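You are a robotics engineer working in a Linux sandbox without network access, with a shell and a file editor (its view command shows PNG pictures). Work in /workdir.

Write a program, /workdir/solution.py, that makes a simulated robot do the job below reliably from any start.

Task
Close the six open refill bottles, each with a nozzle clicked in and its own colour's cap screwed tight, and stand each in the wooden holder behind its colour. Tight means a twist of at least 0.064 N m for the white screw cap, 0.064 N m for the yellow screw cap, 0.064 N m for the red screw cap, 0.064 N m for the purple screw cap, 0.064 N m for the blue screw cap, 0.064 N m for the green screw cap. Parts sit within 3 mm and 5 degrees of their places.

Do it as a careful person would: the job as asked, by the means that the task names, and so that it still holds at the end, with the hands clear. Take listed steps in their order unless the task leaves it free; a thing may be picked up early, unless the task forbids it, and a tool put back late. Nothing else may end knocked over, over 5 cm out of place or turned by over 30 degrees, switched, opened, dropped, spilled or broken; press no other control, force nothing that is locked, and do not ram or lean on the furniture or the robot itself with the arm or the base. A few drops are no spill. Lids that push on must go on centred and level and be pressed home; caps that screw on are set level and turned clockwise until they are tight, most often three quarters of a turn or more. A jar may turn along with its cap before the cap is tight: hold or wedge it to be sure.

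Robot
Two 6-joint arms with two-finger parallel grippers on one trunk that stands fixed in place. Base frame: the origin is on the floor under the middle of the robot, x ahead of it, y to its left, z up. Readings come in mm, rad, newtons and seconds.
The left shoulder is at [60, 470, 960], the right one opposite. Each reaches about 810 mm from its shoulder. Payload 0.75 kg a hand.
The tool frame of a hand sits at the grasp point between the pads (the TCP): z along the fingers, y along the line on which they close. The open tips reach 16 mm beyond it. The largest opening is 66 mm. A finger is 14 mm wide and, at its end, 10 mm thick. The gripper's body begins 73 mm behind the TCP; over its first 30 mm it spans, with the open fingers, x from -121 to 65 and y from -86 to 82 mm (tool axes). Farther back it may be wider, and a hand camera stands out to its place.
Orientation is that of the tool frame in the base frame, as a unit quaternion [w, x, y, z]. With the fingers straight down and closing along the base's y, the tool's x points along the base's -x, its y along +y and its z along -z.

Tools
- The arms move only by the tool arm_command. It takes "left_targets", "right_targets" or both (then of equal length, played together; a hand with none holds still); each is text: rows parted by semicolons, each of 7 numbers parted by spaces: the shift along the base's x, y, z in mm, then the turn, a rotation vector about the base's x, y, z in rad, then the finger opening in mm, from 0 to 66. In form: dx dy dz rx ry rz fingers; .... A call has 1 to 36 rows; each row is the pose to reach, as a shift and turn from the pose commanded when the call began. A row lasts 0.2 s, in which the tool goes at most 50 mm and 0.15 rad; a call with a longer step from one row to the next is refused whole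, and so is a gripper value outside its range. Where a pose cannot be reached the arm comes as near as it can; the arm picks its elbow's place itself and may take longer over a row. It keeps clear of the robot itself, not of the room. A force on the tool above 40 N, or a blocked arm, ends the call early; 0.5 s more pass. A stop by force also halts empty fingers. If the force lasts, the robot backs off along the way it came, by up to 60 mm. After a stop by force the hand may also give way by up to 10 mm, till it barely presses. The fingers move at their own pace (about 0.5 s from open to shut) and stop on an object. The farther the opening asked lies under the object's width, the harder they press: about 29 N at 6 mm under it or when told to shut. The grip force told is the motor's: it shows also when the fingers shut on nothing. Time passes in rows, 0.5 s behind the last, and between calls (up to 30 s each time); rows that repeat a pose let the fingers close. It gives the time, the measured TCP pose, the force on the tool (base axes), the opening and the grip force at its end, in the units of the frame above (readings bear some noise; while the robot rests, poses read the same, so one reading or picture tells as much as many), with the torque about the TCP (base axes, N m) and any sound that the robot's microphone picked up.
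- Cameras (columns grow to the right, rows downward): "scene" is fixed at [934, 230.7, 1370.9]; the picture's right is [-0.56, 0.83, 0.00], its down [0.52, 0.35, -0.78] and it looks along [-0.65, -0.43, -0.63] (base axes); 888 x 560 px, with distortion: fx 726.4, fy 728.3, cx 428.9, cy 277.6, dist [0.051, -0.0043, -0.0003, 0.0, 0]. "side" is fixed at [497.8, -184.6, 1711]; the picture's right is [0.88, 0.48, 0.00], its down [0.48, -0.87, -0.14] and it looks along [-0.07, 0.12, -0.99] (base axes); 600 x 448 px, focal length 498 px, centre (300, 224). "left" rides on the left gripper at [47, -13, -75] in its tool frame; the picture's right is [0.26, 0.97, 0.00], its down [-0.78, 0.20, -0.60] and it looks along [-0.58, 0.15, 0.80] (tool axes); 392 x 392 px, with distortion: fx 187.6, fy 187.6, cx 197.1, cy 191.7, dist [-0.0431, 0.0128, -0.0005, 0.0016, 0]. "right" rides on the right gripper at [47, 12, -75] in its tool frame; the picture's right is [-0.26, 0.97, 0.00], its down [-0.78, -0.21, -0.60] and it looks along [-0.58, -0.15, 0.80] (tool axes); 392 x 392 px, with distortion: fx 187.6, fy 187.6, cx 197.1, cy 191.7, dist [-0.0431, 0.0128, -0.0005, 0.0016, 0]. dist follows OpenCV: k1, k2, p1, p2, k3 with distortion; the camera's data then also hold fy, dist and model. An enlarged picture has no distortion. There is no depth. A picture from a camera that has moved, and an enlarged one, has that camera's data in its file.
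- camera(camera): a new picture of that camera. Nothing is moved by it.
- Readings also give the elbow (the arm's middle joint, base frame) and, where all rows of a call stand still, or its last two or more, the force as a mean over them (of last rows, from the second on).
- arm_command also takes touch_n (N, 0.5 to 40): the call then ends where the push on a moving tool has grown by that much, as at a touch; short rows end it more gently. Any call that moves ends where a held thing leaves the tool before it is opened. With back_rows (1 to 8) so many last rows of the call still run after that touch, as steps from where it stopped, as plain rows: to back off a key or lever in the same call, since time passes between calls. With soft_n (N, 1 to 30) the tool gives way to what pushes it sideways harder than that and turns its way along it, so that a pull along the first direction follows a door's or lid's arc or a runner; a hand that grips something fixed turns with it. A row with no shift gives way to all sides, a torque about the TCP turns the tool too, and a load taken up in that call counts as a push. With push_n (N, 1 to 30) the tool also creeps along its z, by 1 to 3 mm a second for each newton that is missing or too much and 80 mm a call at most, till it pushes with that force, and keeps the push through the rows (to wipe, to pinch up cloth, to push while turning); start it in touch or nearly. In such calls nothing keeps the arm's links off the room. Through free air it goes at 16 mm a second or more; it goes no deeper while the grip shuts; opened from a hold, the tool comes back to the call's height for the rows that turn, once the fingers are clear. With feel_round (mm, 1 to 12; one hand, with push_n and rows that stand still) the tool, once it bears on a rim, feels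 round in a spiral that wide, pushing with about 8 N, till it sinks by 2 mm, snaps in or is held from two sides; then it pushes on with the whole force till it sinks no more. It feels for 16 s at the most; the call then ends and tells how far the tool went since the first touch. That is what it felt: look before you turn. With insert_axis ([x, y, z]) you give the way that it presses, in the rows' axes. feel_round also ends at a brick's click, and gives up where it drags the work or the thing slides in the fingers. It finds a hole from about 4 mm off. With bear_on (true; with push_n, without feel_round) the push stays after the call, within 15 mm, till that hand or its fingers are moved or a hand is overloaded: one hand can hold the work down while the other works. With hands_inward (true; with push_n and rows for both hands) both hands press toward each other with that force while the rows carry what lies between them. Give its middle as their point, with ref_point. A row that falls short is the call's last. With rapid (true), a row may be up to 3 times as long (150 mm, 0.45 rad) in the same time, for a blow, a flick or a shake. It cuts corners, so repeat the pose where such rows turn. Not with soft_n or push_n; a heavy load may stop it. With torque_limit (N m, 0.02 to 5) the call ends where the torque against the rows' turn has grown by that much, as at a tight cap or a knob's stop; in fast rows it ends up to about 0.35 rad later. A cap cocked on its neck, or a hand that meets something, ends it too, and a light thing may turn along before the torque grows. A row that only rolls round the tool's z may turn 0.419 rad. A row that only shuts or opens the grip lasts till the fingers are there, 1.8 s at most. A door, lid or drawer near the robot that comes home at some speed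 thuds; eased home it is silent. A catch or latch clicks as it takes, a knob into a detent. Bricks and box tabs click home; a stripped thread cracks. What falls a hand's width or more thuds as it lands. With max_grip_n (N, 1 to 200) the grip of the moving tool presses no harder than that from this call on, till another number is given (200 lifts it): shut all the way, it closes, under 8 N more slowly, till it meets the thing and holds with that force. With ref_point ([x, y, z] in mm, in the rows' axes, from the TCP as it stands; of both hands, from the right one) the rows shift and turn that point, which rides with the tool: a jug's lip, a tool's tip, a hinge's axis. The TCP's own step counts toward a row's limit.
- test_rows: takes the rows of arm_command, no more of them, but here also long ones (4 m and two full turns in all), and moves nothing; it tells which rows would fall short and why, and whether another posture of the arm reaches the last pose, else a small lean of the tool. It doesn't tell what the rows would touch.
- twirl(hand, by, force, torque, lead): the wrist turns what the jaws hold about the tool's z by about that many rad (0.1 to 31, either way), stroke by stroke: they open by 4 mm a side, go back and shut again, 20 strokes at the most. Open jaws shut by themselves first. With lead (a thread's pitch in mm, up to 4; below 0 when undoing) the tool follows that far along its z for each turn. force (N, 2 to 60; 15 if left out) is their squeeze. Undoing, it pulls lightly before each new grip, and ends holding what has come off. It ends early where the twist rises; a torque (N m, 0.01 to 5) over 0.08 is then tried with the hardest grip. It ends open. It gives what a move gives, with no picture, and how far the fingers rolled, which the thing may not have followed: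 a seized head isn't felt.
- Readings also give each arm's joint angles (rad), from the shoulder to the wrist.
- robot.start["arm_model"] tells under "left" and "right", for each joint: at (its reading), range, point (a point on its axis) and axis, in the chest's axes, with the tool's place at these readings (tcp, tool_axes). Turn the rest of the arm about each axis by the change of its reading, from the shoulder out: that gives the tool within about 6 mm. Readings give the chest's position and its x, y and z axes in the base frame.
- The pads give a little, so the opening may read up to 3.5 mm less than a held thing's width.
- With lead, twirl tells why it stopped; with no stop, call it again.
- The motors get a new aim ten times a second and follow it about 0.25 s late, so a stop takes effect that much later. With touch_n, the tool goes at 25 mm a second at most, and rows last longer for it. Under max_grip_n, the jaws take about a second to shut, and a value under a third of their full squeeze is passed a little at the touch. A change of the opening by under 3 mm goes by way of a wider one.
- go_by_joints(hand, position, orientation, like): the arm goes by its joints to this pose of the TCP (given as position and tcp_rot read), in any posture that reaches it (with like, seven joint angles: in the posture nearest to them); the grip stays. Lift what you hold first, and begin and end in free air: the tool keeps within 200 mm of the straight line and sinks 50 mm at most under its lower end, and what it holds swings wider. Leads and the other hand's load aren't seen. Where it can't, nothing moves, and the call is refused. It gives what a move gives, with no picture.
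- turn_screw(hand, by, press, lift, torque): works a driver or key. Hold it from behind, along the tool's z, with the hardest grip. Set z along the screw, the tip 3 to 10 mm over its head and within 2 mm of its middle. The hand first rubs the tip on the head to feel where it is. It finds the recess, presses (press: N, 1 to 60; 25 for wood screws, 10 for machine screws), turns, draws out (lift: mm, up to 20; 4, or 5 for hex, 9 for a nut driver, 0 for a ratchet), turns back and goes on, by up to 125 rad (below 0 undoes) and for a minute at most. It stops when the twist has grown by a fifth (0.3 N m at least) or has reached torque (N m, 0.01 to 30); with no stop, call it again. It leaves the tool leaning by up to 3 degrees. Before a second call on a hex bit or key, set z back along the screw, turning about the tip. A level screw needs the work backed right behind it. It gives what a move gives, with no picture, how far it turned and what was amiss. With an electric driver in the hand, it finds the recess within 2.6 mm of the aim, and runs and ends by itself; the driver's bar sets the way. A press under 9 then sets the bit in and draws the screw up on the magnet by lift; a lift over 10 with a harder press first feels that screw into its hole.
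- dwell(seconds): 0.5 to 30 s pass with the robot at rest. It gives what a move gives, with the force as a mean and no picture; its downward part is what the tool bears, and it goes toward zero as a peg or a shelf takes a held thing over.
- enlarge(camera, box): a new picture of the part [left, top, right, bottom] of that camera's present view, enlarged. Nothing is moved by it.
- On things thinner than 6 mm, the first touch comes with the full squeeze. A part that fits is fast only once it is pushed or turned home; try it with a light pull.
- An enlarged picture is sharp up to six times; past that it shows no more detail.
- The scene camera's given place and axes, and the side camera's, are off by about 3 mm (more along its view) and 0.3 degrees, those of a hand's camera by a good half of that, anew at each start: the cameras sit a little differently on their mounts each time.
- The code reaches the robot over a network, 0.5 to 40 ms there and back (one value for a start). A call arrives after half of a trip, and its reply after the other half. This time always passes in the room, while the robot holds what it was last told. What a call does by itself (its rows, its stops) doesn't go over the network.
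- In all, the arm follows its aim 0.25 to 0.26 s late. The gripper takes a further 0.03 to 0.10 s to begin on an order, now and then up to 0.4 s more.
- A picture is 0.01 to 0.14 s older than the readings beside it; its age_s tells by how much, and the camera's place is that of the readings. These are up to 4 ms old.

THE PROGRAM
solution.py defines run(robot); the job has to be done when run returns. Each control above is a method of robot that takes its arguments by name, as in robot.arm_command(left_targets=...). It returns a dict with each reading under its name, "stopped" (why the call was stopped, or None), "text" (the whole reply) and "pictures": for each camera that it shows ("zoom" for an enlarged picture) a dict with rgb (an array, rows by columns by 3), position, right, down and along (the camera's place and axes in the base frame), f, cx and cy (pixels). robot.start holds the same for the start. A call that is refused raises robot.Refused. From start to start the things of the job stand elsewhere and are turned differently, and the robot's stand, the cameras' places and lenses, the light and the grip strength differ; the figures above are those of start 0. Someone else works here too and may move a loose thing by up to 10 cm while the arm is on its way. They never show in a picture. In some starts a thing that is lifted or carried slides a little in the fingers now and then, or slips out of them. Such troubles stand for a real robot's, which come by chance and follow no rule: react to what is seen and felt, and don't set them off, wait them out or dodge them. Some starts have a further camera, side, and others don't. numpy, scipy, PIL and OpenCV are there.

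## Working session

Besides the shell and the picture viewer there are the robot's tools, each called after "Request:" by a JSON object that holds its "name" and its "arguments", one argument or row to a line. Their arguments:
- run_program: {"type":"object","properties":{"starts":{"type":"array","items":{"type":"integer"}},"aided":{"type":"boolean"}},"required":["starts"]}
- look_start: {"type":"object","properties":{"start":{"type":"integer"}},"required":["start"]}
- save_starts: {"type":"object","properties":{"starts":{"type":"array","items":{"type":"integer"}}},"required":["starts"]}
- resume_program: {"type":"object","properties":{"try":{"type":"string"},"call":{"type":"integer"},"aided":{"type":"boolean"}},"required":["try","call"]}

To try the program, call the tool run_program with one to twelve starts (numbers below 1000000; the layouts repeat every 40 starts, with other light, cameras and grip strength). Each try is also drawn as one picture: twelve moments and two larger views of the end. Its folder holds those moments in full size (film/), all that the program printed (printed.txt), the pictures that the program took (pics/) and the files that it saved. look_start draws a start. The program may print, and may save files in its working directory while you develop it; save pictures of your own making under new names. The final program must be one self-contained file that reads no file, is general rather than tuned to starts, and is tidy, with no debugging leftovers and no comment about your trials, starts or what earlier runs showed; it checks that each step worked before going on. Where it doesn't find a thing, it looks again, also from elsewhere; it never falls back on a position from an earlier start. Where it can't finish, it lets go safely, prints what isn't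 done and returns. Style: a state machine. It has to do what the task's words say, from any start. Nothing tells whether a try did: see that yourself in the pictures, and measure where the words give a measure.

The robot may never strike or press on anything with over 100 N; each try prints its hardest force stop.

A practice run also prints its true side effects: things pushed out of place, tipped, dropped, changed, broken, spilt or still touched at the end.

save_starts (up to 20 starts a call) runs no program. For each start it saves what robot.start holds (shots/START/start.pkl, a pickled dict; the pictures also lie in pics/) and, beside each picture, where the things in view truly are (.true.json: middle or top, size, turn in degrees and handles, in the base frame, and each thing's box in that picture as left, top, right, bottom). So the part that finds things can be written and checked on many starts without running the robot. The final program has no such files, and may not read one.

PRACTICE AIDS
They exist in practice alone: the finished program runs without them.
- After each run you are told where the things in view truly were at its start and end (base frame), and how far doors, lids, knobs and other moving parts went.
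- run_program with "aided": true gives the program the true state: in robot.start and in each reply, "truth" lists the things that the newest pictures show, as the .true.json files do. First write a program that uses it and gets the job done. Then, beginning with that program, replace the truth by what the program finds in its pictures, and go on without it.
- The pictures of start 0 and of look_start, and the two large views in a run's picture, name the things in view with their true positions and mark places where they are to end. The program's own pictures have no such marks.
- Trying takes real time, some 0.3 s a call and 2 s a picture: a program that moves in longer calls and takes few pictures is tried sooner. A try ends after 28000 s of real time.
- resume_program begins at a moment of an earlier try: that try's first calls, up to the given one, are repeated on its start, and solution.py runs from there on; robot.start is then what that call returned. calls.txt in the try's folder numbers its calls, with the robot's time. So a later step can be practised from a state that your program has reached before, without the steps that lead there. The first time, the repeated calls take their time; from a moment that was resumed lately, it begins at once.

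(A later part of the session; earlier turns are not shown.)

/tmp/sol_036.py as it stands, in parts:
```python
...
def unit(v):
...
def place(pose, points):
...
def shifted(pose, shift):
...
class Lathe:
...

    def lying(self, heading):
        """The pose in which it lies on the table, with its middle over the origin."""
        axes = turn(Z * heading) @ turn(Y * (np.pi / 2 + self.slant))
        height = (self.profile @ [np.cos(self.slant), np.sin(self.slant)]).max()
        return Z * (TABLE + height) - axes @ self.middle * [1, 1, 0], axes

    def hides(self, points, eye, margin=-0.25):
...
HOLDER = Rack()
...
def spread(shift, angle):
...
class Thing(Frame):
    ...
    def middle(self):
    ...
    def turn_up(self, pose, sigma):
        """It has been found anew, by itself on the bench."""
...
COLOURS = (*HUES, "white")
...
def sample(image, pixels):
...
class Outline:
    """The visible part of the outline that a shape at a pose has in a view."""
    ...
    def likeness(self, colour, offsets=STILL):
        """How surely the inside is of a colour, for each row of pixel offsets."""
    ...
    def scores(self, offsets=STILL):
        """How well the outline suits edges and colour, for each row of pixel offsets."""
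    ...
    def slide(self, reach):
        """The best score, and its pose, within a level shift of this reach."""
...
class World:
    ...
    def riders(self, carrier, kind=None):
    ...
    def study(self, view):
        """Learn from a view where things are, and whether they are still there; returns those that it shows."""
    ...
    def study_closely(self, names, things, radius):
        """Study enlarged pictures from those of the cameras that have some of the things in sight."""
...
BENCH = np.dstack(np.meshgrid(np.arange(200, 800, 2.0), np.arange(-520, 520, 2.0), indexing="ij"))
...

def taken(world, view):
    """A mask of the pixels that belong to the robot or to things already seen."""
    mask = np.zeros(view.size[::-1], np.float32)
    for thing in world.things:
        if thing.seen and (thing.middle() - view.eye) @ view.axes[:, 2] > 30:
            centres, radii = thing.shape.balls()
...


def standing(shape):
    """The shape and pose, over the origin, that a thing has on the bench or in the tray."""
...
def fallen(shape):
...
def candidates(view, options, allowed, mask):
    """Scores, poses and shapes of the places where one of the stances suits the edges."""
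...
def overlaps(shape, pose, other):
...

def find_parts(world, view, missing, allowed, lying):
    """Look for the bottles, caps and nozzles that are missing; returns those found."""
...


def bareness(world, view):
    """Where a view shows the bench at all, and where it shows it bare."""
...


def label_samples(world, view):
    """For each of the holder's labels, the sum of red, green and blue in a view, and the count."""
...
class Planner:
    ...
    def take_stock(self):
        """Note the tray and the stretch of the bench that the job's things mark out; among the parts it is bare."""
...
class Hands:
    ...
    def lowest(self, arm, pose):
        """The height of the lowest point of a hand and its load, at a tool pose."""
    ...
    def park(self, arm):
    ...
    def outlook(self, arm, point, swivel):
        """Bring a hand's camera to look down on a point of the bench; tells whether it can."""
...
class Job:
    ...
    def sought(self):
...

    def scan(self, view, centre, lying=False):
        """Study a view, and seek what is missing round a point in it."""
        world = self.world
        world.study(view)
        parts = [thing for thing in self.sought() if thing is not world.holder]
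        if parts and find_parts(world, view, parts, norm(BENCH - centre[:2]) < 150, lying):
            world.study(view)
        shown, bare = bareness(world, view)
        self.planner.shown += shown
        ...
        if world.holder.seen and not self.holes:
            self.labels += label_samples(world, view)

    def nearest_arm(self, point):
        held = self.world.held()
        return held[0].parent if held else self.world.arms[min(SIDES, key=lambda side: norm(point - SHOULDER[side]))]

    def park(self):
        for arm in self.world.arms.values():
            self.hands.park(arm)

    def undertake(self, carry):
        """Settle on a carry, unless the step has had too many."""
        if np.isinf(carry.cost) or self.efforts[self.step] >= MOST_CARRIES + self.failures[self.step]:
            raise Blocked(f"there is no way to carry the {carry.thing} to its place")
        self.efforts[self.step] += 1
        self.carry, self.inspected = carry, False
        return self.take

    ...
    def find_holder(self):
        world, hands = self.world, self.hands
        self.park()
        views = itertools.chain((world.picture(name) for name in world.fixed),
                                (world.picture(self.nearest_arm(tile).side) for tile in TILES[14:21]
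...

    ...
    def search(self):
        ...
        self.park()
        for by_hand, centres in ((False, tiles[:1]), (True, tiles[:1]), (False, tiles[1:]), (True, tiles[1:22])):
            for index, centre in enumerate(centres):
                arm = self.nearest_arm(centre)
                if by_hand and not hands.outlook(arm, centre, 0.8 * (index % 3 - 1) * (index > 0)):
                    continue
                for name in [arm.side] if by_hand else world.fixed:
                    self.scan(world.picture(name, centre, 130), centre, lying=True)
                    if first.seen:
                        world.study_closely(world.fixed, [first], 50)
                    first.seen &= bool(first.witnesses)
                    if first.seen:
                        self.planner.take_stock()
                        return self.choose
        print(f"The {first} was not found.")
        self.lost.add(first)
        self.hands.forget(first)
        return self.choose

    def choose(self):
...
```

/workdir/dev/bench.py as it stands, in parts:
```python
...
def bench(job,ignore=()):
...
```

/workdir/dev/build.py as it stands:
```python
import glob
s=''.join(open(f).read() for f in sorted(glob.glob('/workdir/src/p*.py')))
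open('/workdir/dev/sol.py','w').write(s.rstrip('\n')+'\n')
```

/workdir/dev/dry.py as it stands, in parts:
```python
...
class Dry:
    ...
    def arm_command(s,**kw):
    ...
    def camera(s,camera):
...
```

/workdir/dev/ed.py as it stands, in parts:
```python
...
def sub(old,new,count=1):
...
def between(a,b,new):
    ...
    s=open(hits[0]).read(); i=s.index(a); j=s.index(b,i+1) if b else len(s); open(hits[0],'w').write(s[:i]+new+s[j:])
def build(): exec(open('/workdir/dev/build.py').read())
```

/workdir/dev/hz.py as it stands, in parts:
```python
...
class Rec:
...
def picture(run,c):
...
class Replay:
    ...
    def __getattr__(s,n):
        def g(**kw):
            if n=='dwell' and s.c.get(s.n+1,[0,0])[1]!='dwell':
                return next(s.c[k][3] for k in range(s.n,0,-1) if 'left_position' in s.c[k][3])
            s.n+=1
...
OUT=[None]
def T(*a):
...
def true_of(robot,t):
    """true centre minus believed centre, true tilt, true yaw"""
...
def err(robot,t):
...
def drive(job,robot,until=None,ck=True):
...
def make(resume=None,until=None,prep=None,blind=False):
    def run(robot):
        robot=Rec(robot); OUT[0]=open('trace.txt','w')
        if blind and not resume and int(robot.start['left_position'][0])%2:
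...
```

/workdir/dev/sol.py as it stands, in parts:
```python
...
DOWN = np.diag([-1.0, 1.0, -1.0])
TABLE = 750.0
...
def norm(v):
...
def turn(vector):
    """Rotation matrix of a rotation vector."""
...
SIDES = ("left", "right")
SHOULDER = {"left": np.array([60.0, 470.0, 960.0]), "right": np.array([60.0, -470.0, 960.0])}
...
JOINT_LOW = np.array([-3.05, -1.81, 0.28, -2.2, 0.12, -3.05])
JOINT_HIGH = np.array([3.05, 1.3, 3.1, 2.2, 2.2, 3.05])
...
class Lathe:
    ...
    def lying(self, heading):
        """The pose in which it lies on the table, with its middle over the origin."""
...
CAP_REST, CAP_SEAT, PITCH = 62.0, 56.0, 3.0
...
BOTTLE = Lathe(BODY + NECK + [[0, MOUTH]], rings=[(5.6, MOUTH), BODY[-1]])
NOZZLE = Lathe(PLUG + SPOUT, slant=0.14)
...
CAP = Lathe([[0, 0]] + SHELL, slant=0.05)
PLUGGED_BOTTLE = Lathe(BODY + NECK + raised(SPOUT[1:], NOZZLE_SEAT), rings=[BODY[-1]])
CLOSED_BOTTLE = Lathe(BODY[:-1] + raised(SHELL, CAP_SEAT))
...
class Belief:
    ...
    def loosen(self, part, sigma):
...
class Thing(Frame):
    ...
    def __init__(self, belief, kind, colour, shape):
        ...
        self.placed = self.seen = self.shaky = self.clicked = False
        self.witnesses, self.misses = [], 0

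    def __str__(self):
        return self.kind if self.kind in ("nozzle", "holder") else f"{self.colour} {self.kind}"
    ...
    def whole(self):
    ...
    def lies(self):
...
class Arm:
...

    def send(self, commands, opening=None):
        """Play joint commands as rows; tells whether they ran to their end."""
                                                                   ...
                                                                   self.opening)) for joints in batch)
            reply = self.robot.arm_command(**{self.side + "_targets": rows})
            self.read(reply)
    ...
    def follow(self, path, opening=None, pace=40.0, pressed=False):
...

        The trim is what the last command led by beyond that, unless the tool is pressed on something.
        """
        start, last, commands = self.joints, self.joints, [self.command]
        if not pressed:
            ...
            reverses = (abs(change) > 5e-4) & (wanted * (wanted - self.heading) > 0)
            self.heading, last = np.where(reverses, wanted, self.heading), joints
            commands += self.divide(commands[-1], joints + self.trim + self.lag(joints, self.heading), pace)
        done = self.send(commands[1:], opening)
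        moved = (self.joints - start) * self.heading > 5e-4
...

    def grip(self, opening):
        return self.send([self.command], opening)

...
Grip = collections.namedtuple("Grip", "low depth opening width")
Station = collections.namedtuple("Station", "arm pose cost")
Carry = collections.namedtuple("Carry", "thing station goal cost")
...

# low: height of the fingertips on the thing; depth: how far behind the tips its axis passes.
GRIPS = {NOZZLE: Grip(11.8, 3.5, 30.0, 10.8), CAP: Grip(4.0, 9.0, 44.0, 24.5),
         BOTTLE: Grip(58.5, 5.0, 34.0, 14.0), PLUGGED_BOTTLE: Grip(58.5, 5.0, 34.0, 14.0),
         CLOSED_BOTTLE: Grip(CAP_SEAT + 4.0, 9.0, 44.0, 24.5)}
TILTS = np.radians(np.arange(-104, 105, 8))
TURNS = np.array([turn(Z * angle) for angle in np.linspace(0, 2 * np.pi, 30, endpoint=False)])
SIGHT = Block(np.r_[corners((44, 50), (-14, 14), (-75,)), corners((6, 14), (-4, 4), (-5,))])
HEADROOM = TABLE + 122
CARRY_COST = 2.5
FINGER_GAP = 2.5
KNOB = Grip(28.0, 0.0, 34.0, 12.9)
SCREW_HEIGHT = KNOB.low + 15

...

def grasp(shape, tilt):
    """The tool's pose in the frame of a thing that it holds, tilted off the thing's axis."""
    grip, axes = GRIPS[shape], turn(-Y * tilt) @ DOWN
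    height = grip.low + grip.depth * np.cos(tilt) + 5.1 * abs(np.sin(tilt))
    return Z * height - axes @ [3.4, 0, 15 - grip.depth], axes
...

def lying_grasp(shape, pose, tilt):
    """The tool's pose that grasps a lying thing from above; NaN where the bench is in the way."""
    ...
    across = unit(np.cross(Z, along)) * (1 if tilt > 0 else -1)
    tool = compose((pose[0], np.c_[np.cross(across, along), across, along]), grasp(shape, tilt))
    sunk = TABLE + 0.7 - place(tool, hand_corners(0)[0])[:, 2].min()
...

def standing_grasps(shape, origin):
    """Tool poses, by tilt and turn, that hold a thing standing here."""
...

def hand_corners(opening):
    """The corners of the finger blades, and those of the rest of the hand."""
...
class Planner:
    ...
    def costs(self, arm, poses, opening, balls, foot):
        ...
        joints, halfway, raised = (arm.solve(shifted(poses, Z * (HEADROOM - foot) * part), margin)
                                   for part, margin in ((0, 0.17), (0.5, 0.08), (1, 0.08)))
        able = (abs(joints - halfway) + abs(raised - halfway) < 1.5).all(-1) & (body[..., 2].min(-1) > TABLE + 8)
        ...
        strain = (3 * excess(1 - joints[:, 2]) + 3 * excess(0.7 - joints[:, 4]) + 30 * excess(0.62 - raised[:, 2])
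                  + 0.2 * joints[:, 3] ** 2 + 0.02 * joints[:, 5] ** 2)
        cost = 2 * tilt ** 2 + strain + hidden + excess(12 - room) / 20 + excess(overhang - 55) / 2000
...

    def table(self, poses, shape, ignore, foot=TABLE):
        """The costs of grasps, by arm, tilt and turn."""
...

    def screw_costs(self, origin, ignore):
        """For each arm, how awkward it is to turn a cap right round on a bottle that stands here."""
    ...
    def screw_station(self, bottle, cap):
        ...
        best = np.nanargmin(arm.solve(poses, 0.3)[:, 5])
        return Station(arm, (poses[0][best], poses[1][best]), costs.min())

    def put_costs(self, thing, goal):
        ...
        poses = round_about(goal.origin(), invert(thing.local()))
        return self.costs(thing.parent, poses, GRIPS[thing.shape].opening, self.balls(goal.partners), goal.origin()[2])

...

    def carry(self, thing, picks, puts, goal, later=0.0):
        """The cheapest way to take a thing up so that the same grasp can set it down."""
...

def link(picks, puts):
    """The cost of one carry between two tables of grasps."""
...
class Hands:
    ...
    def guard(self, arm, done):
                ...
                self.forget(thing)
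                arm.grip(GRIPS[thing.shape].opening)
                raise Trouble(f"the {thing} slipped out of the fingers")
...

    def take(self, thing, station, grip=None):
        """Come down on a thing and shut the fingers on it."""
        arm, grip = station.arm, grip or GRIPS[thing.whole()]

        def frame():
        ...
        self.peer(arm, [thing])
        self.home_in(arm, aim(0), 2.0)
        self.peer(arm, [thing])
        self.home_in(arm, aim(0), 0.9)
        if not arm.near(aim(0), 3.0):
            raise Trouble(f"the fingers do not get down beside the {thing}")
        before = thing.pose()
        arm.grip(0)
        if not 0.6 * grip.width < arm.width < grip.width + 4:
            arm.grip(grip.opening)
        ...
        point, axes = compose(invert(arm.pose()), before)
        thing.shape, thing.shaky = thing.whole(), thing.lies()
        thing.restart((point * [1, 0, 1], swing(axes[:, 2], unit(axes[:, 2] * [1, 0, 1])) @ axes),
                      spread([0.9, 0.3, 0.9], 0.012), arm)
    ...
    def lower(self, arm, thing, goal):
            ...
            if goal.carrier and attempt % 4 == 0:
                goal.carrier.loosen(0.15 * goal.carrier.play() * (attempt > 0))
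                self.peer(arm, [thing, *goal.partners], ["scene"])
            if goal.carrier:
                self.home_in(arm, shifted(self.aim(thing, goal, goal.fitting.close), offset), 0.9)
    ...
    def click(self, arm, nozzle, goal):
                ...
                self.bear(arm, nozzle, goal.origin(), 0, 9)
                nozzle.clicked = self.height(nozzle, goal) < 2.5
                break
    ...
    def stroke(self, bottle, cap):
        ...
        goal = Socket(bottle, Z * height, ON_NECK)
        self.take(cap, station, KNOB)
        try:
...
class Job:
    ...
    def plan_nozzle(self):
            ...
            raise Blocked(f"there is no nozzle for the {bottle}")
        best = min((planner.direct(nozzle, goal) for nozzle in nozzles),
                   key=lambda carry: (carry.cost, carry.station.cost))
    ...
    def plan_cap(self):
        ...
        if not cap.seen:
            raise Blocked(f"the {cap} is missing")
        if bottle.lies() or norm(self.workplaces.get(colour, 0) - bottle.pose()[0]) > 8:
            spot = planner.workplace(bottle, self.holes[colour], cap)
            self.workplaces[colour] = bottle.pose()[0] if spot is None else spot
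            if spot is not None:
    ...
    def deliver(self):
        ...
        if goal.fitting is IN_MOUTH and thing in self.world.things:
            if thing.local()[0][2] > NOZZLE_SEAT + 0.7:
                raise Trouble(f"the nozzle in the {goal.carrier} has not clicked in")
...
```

```bash
cd /workdir/dev; cat > /tmp/e1.py <<'E'
import sys; sys.path.insert(0,'/workdir/dev')
from ed import *
# --- grips as a parameter, with spare ones
sub('''Station = collections.namedtuple("Station", "arm pose cost")''','''Station = collections.namedtuple("Station", "arm pose grip cost")''')
between('''# low: height of the fingertips''','''TILTS = ''','''# low: height of the fingertips on the thing; depth: how far behind the tips its axis passes.
COLLAR = Grip(11.8, 3.5, 30.0, 10.8)
SKIRT, KNOB = Grip(4.0, 9.0, 44.0, 24.5), Grip(30.0, 3.0, 34.0, 12.9)
THROAT, BELLY = Grip(58.5, 5.0, 34.0, 14.0), Grip(27.0, 8.0, 44.0, 26.5)
SCREWED_SKIRT = SKIRT._replace(low=CAP_SEAT + SKIRT.low)
GRIPS = {NOZZLE: (COLLAR,), CAP: (SKIRT, KNOB), BOTTLE: (THROAT, BELLY), PLUGGED_BOTTLE: (THROAT, BELLY),
         CLOSED_BOTTLE: (SCREWED_SKIRT, BELLY)}
''')
sub('''KNOB = Grip(28.0, 0.0, 34.0, 12.9)
''','')
sub('''def grasp(shape, tilt):
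    """The tool's pose in the frame of a thing that it holds, tilted off the thing's axis."""
    grip, axes = GRIPS[shape], turn(-Y * tilt) @ DOWN
''','''def grasp(grip, tilt):
    """The tool's pose in the frame of a thing that it holds, tilted off the thing's axis."""
    axes = turn(-Y * tilt) @ DOWN
''')
sub('def lying_grasp(shape, pose, tilt):','def lying_grasp(grip, pose, tilt):')
sub('np.c_[np.cross(across, along), across, along]), grasp(shape, tilt))','np.c_[np.cross(across, along), across, along]), grasp(grip, tilt))')
between('def standing_grasps(','def hand_corners','''def standing_grasps(grip, origin):
    """Tool poses, by tilt and turn, that hold a thing standing here."""
    return stacked([round_about(origin + (0 if abs(tilt) < 1.3 else np.nan), grasp(grip, tilt)) for tilt in TILTS])


def laying_grasps(grip, shape, spot):
    """Tool poses, by tilt and heading, that hold a thing lying here."""
    return stacked([round_about(spot * [1, 1, 0], lying_grasp(grip, shape.lying(0), tilt)) for tilt in TILTS])


def pick_grasps(grip, thing):
    if not thing.lies():
        return standing_grasps(grip, thing.pose()[0])
    return tuple(part[:, None] for part in stacked([lying_grasp(grip, thing.pose(), tilt) for tilt in TILTS]))


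''')
sub('((0, 0.17), (0.5, 0.08), (1, 0.08))','((0, 0.12), (0.5, 0.08), (1, 0.08))')
sub('''+ 0.2 * joints[:, 3] ** 2 + 0.02 * joints[:, 5] ** 2)''','''+ 500 * excess(JOINT_LOW + 0.18 - joints).sum(1) + 500 * excess(joints - JOINT_HIGH + 0.18).sum(1)
                  + 0.2 * joints[:, 3] ** 2 + 0.02 * joints[:, 5] ** 2)''')
between('    def table(self','    def screw_costs','''    def table(self, poses, grip, ignore, foot=TABLE):
        """The costs of grasps, by arm, tilt and turn."""
        balls = self.balls(ignore)
        return np.array([self.costs(arm, poses, grip.opening, balls, foot) for arm in self.world.arms.values()])

    def pick_table(self, grip, thing):
        partners = [thing.parent] if thing.parent in self.world.bottles.values() else []
        foot = TABLE if thing.lies() else thing.pose()[0][2]
        return self.table(pick_grasps(grip, thing), grip, [thing, *partners], foot)

    def put_table(self, grip, origin, ignore):
        return self.table(standing_grasps(grip, origin), grip, ignore, origin[2])

''')
sub('return Station(arm, (poses[0][best], poses[1][best]), costs.min())','return Station(arm, (poses[0][best], poses[1][best]), KNOB, costs.min())')
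sub('poses, GRIPS[thing.shape].opening, self.balls(goal.partners)','poses, thing.grip.opening, self.balls(goal.partners)')
between('    def carry(self, thing','def link(','''    def carry(self, grip, thing, picks, puts, goal, later=0.0):
        """The cheapest way to take a thing up so that the same grasp can set it down."""
        total = picks + puts.min(2, keepdims=True)
        side, *way = np.unravel_index(total.argmin(), total.shape)
        pose = tuple(part[tuple(way)] for part in pick_grasps(grip, thing))
        station = Station(self.world.arms[SIDES[side]], pose, grip, picks[(side, *way)])
        return Carry(thing, station, goal, total.min() + CARRY_COST + later)

    def direct(self, grip, thing, goal):
        puts = self.put_table(grip, goal.origin(), [thing, *goal.partners])
        return self.carry(grip, thing, self.pick_table(grip, thing), puts, goal)

    def route(self, thing, goal):
        """The first carry on the cheapest way to a goal, with the first of a thing's grips that has one."""
        for grip in GRIPS[thing.whole()]:
            best = min(self.ways(grip, thing, goal), key=lambda way: way.cost)
            if np.isfinite(best.cost):
                break
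        return best

    def ways(self, grip, thing, goal):
        """The carry straight to a goal and, if that is awkward, those to a halt on the bench."""
        picks = self.pick_table(grip, thing)
        puts = self.put_table(grip, goal.origin(), [thing, *goal.partners])
        ways = [self.carry(grip, thing, picks, puts, goal)]
        if ways[0].cost > 4 * CARRY_COST and np.isfinite(picks.min() + puts.min()):
            for spot in self.spots([thing]):
                halts = self.put_table(grip, spot, [thing])
                ways.append(self.carry(grip, thing, picks, halts, Spot(spot), link(halts, puts) + CARRY_COST))
            if thing.lies() and np.isinf(min(way.cost for way in ways)):
                ways += self.layings(grip, thing, picks, puts)
        return ways

    def layings(self, grip, thing, picks, puts):
        """Carries that lay a lying thing down again so that it can be stood up from there."""
        ways = []
        for spot in self.spots([thing], room=thing.shape.extent + 12)[:20]:
            poses = laying_grasps(grip, thing.whole(), spot)
            halts = self.table(poses, grip, [thing])
            onward = (halts + puts.min(2, keepdims=True)).min((0, 1))
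            onward = np.minimum(onward, 4 * CARRY_COST + halts[:, 19:22].min((0, 1)))
            total = picks.min(2, keepdims=True) + halts + onward
            _, tilt, heading = best = np.unravel_index(total.argmin(), total.shape)
            only = np.full(halts.shape, np.inf)
            only[best] = halts[best]
            bed = Spot(spot, laid=(poses[0][tilt, heading], poses[1][tilt, heading]))
            ways.append(self.carry(grip, thing, picks, only, bed, onward[heading] + 2 * CARRY_COST))
        return ways

    def workplace(self, bottle, hole, cap=None):
        """The spot to screw a bottle's cap on at; None if it is best left where it stands."""
        picks, cap_picks = self.pick_table(GRIPS[bottle.shape][0], bottle), cap and self.pick_table(SKIRT, cap)
        shelves = self.put_table(SCREWED_SKIRT, hole.origin(), [bottle, cap])
        spots = [bottle.pose()[0]] * (not bottle.lies()) + self.spots([bottle])
        tables, ways = [self.put_table(SCREWED_SKIRT, spot, [bottle]) for spot in spots], []
        for index, (spot, here) in enumerate(zip(spots, tables)):
            halts = [table for other, table in zip(spots, tables) if norm(other - spot) > 42]
            stays = index == 0 and not bottle.lies()
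            cost = self.screw_costs(spot, [bottle]).min() + min(journey(here, shelves, halts), 12 * CARRY_COST)
            cost += journey(cap_picks, here, halts) if cap else 0
            cost += 0 if stays else min(journey(picks, here, halts), 9 * CARRY_COST) + CARRY_COST
            ways.append((cost, None if stays else spot))
        cost, spot = min(ways, key=lambda way: way[0], default=(np.inf, None))
        if np.isinf(cost):
            raise Blocked(f"there is no place to screw the cap on the {bottle}")
        return spot


''')
sub('arm.grip(GRIPS[thing.shape].opening)','arm.grip(thing.grip.opening)',0)
sub('''    def take(self, thing, station, grip=None):
        """Come down on a thing and shut the fingers on it."""
        arm, grip = station.arm, grip or GRIPS[thing.whole()]
''','''    def take(self, thing, station):
        """Come down on a thing and shut the fingers on it; one that lies is taken from low down, and gently."""
        arm, grip, hover = station.arm, station.grip, 3.0 * thing.lies()
''')
sub('''        self.home_in(arm, aim(0), 2.0)
        self.peer(arm, [thing])
        self.home_in(arm, aim(0), 0.9)
        if not arm.near(aim(0), 3.0):
            raise Trouble(f"the fingers do not get down beside the {thing}")
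        before = thing.pose()
        arm.grip(0)
''','''        self.home_in(arm, aim(hover), 2.0)
        self.peer(arm, [thing])
        self.home_in(arm, aim(hover), 0.9)
        if not arm.near(aim(hover), 3.0):
            raise Trouble(f"the fingers do not get down beside the {thing}")
        before = thing.pose()
        if thing.lies():
            for _ in range(3):
                if arm.pose()[0][2] > aim(-0.5)[0][2] and arm.force[2] < TOUCH:
                    self.guard(arm, arm.glide(aim(-2), pace=4.0))
            arm.grip(0, max_grip_n=6)
        arm.grip(0, max_grip_n=200)
''')
sub('''        thing.shape, thing.shaky = thing.whole(), thing.lies()
''','''        thing.shape, thing.shaky, thing.grip = thing.whole(), thing.lies(), grip
''')
sub('self.take(cap, station, KNOB)','self.take(cap, station)')
sub('''        self.witnesses, self.misses = [], 0

    def __str__''','''        self.witnesses, self.misses, self.grip = [], 0, None

    def __str__''')
sub('def send(self, commands, opening=None):','def send(self, commands, opening=None, **options):')
sub('''self.robot.arm_command(**{self.side + "_targets": rows})''','''self.robot.arm_command(**{self.side + "_targets": rows}, **options)''')
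sub('''    def grip(self, opening):
        return self.send([self.command], opening)''','''    def grip(self, opening, **options):
        return self.send([self.command], opening, **options)''')
sub('best = min((planner.direct(nozzle, goal) for nozzle in nozzles),','best = min((planner.direct(COLLAR, nozzle, goal) for nozzle in nozzles),')
sub('''            raise Blocked(f"the {cap} is missing")
''','''            raise Blocked(f"the {cap} is missing")
        if np.isinf(planner.pick_table(SKIRT, cap).min()):
            return self.undertake_aside(cap)
''')
# --- clicks
sub('nozzle.clicked = self.height(nozzle, goal) < 2.5','nozzle.clicked = self.height(nozzle, goal) < 4')
sub('NOZZLE_SEAT + 0.7','NOZZLE_SEAT + 2.0')
# --- take-up
sub('''The trim is what the last command led by beyond that, unless the tool is pressed on something.
''','''The trim is what the last command led by beyond that, unless the tool is pressed on something.
        A slow move first takes up the friction, so that all joints set off together.
''')
sub('''            self.heading, last = np.where(reverses, wanted, self.heading), joints
            commands += self.divide(commands[-1], joints + self.trim + self.lag(joints, self.heading), pace)
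''','''            self.heading = np.where(reverses, wanted, self.heading)
            if pace < 10 and reverses.any():
                commands += self.divide(commands[-1], last + self.trim + self.lag(last, self.heading), 10)
            commands += self.divide(commands[-1], joints + self.trim + self.lag(joints, self.heading), pace)
            last = joints
''')
sub('''                goal.carrier.loosen(0.15 * goal.carrier.play() * (attempt > 0))
''','''                goal.carrier.loosen(0.15 * goal.carrier.play() * (attempt > 0))
                thing.loosen(4 * CREEP * (attempt > 0))
''')
build()
E
python3 /tmp/e1.py; grep -n "GRIPS" sol.py; grep -n "max_grip" -r /workdir/dev/*.py | head -5
```

```text
1301:GRIPS = {NOZZLE: (COLLAR,), CAP: (SKIRT, KNOB), BOTTLE: (THROAT, BELLY), PLUGGED_BOTTLE: (THROAT, BELLY),
1523:        for grip in GRIPS[thing.whole()]:
1560:        picks, cap_picks = self.pick_table(GRIPS[bottle.shape][0], bottle), cap and self.pick_table(SKIRT, cap)
/workdir/dev/sol.py:1766:            arm.grip(0, max_grip_n=6)
/workdir/dev/sol.py:1767:        arm.grip(0, max_grip_n=200)
```

```bash
cd /workdir/dev; cat > /tmp/e2.py <<'E'
import sys; sys.path.insert(0,'/workdir/dev')
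from ed import *
sub('''            arm.grip(0, max_grip_n=6)
        arm.grip(0, max_grip_n=200)
''','''            arm.grip(0, max_grip_n=6)
        arm.grip(0, **{"max_grip_n": 200} if thing.lies() else {})
''')
sub('''    def lying(self, heading):
        """The pose in which it lies on the table, with its middle over the origin."""
        axes = turn(Z * heading) @ turn(Y * (np.pi / 2 + self.slant))
        height = (self.profile @ [np.cos(self.slant), np.sin(self.slant)]).max()
        return Z * (TABLE + height) - axes @ self.middle * [1, 1, 0], axes
''','''    def lowest(self, pose):
        """The height of its lowest point at a pose."""
        axis = pose[1][:, 2]
        return pose[0][2] + (self.profile @ [-norm(axis[:2]), axis[2]]).min()

    def lying(self, heading):
        """The pose in which it lies on the table, with its middle over the origin."""
        axes = turn(Z * heading) @ turn(Y * (np.pi / 2 + self.slant))
        pose = -axes @ self.middle, axes
        return shifted(pose, Z * (TABLE - self.lowest(pose)))
''')
sub('''def taken(world, view):
    """A mask of the pixels that belong to the robot or to things already seen."""
    mask = np.zeros(view.size[::-1], np.float32)
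    for thing in world.things:
        if thing.seen and (thing''','''def taken(world, view, but=None):
    """A mask of the pixels that belong to the robot or to things already seen."""
    mask = np.zeros(view.size[::-1], np.float32)
    for thing in world.things:
        if thing.seen and thing is not but and (thing''')
between('def find_parts(','def bareness','''def find_parts(world, view, missing, allowed, astray):
    """Look for the bottles, caps and nozzles that are missing; returns those found.

    Parts that have gone astray may also lie, or rest on the holder.
    """
    ground, offers, found = world.holder if astray else None, [], []
    mask = taken(world, view, ground)
    guises = {thing: [thing.whole()] + [CLOSED_BOTTLE] * len(world.riders(thing, "cap")) for thing in missing}
    for whole in dict.fromkeys(sum(guises.values(), [])):
        for options in (standing(whole), fallen(whole))[:1 + astray]:
            for score, pose, shape in candidates(view, options, allowed, mask):
                ray = view.eye - place(pose, shape.middle)
                offers += [(score * shape.extent ** 0.3, shifted(pose, ray * lift / ray[2]), shape, whole)
                           for lift in (0, 12, HOLDER.top + 2)[:1 + 2 * astray]]
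    for _, pose, shape, whole in sorted(offers, key=lambda offer: -offer[0]):
        if any(other.seen and overlaps(shape, pose, other) for other in world.things):
            continue
        outline = Outline(view, shape, None, pose, world.screens(view, place(pose, shape.middle), shape.extent))
        inner = outline.spots - outline.normals * 2 * outline.scale
        if outline.share < 0.5 or sample(mask, inner[None]).mean() > 0.5:
            continue
        colour = max(COLOURS, key=outline.likeness)
        alike = [thing for thing in missing if whole in guises[thing] and thing.colour == colour and not thing.seen]
        if alike and outline.scores() * outline.likeness(colour) > (0.55 if colour == "white" else 0.45):
            thing = min(alike, key=lambda other: norm(other.pose()[0] - pose[0]))
            thing.shape = shape if whole is NOZZLE else thing.shape
            upright = spread([6, 6, 2.5 if whole is NOZZLE else 0.1], 0)
            thing.turn_up(pose, upright if pose[1][2, 2] > 0.9 else spread([6, 6, 1], [0.04, 0.04, 0.15]))
            found.append(thing)
            mask = taken(world, view, ground)
    return found


def find_stance(world, view, thing, eye):
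    """Seen from one place, a thing may be nearer or lean that way; a second view decides. Tells whether it fits."""
    (point, axes), middle, shape = thing.pose(), thing.middle(), thing.whole()
    ray, screens = unit(eye - middle), world.screens(view, middle, shape.extent + 30, thing)

    def rated(shape, pose, reach):
        outline = Outline(view, shape, thing.colour, pose, screens)
        return outline.slide(reach) if outline.share > 0.35 else (0, pose)

    found = []
    for angle, height in itertools.product(np.arange(-5, 6) * 0.13, range(0, 32, 4)):
        turned = turn(unit(np.cross(ray, axes[:, 2])) * angle) @ axes
        pose = middle - turned @ shape.middle, turned
        found.append(rated(shape, shifted(pose, ray * (TABLE + height - shape.lowest(pose)) / ray[2]), 3))
    score, pose = max(found, key=lambda entry: entry[0])
    plain = rated(thing.shape, (point, axes), 4)[0] * (shape.lowest((point, axes)) < TABLE + 9)
    if score > max(plain + 0.1, 0.4):
        thing.shape = shape
        thing.turn_up(pose, spread(3, 0.08))
    return max(score, plain) > 0.4


''')
sub('''    def scan(self, view, centre, lying=False):
        """Study a view, and seek what is missing round a point in it."""
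        world = self.world
        world.study(view)
        parts = [thing for thing in self.sought() if thing is not world.holder]
        if parts and find_parts(world, view, parts, norm(BENCH - centre[:2]) < 150, lying):
            world.study(view)
''','''    def scan(self, view, centre, astray=False):
        """Study a view, and seek what is missing round a point in it; returns what turns up."""
        world = self.world
        world.study(view)
        parts = [thing for thing in self.sought() if thing is not world.holder]
        found = find_parts(world, view, parts, norm(BENCH - centre[:2]) < 150, astray)
        if found:
            world.study(view)
''')
sub('''            self.labels += label_samples(world, view)

''','''            self.labels += label_samples(world, view)
        return found

    def verify(self, thing, eye):
        """Look from a second side at a thing that has turned up; tells whether it is really there."""
        world, arm, looks = self.world, self.nearest_arm(thing.middle()), 0
        for swivel in (0, 1, -1):
            if self.hands.outlook(arm, thing.middle(), swivel):
                view = world.picture(arm.side, thing.middle(), 80)
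                if unit(view.eye - thing.middle()) @ unit(eye - thing.middle()) < 0.96:
                    looks += 1
                    if find_stance(world, view, thing, eye) and thing in world.study(view):
                        world.study_closely(world.fixed, [thing], 50)
                        return thing.seen
        return not looks

''')
between('''        self.park()
        for by_hand, centres''','''        print(f"The {first} was not found.")''','''        for by_hand, centres in ((False, tiles[:1]), (True, tiles[:1]), (False, tiles[1:]), (True, tiles[1:22])):
            for index, centre in enumerate(centres):
                arm = self.nearest_arm(centre)
                for name in [arm.side] if by_hand else world.fixed:
                    if not by_hand:
                        self.park()
                    elif not hands.outlook(arm, centre, 0.8 * (index % 3 - 1) * (index > 0)):
                        continue
                    view = world.picture(name, centre, 130)
                    found, eye = self.scan(view, centre, astray=True), view.eye
                    for thing in found:
                        world.study_closely([name], [thing], 50)
                    for thing in found:
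                        thing.placed = thing.seen = bool(thing.seen and thing.witnesses and self.verify(thing, eye))
                    if first.seen:
                        self.planner.take_stock()
                        return self.choose
''')
build()
E
python3 /tmp/e2.py; python3 -c "
import sys; sys.path.insert(0,'/workdir/dev')
from hz import *
for s in (NOZZLE,CAP,BOTTLE): print(s.lying(0.3)[0], place(s.lying(0.3),s.middle))
import importlib.util
sp=importlib.util.spec_from_file_location('o','/tmp/sol_036.py'); o=importlib.util.module_from_spec(sp); sp.loader.exec_module(o)
for s in (o.NOZZLE,o.CAP,o.BOTTLE): print(s.lying(0.3)[0])
"
```

```text
[-14.57  -4.51 758.54] [  0.     0.   756.39]
[-19.23  -5.95 763.43] [  0.     0.   762.43]
[-33.44 -10.34 764.  ] [  0.   0. 764.]
[-14.57  -4.51 758.54]
[-19.23  -5.95 763.43]
[-33.44 -10.34 764.  ]
```

```bash
cd /workdir/dev; cat > x38.py <<'E'
from hz import *
def idle(job): return job.state.__name__=='choose' and not job.sought() and not job.world.held()
def truth(job,t):
    job.robot.camera(camera='scene'); e=true_of(job.robot,t); return e
def run(robot):
    robot=Rec(robot); OUT[0]=open('trace.txt','w'); job=Job(robot); W,P,H=job.world,job.planner,job.hands
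    rng=np.random.default_rng(int(robot.start['left_position'][0]*10))
    drive(job,robot,lambda j:j.holes and idle(j))
    cols=list(rng.permutation(COLOURS)); noz=[t for t in W.things if t.kind=='nozzle']
    tests=[(W.caps[cols[0]],-20,32),(W.bottles[cols[1]],-62,100),(W.caps[cols[2]],6,32),(noz[0],None,100),(W.bottles[cols[3]],-36,30),(W.caps[cols[4]],-20,100),(W.bottles[cols[5]],-70,100)]
    for k,(t,x,h) in enumerate(tests):
        job.step=(t.colour,'test%d'%k)
        try:
            if not t.seen: continue
            c=P.route(t,Spot(P.nearest_spots(t)[0])); H.take(t,c.station); arm=c.station.arm; H.rise(arm)
            if x is not None:
                ys=sorted(HOLDER.holes[:,1],key=lambda y:norm(place(W.holder.pose(),np.array([x,y,0]))-SHOULDER[arm.side]))
                goal=Spot(place(W.holder.pose(),np.array([x,ys[k//2%3],h])))
                try:
                    pose=P.put_pose(t,goal); H.travel(arm,pose); H.home_in(arm,pose,1.5)
                except Trouble as e: T('cannot place',e)
            T('DROP',t,x,h,t.pose()[0]); arm.grip(arm.width+6); H.forget(t); arm.grip(t.grip.opening); H.rise(arm)
        except Trouble as e:
            T('SETUP failed',e); job.state=job.recover; drive(job,robot,idle); continue
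        job.state=job.choose; drive(job,robot,idle)
        T('FOUND',t,t.seen,t.pose()[0],'lean %.0f'%np.degrees(t.lean()),'in holder frame',place(invert(W.holder.pose()),t.middle()),err(robot,t))
        for _ in range(3):
            if not t.seen: break
            n=job.failures.total()
            def aside(): return job.undertake_aside(t)
            try: job.state=aside()
            except Trouble as e: T('BLOCKED',e); P.gap-=2.5; continue
            drive(job,robot,idle)
            if not t.lies() and t.lean()<0.05 and job.failures.total()==n: break
        P.gap=2.5
        T('RESULT',t,t.seen,t.pose()[0],'lean %.0f'%np.degrees(t.lean()),err(robot,t))
E
cd ..; cat > solution.py <<'E'
import sys; sys.path.insert(0,'/workdir/dev')
from x38 import run
E
python3 -c "import solution"
```

```text
(no output)
```

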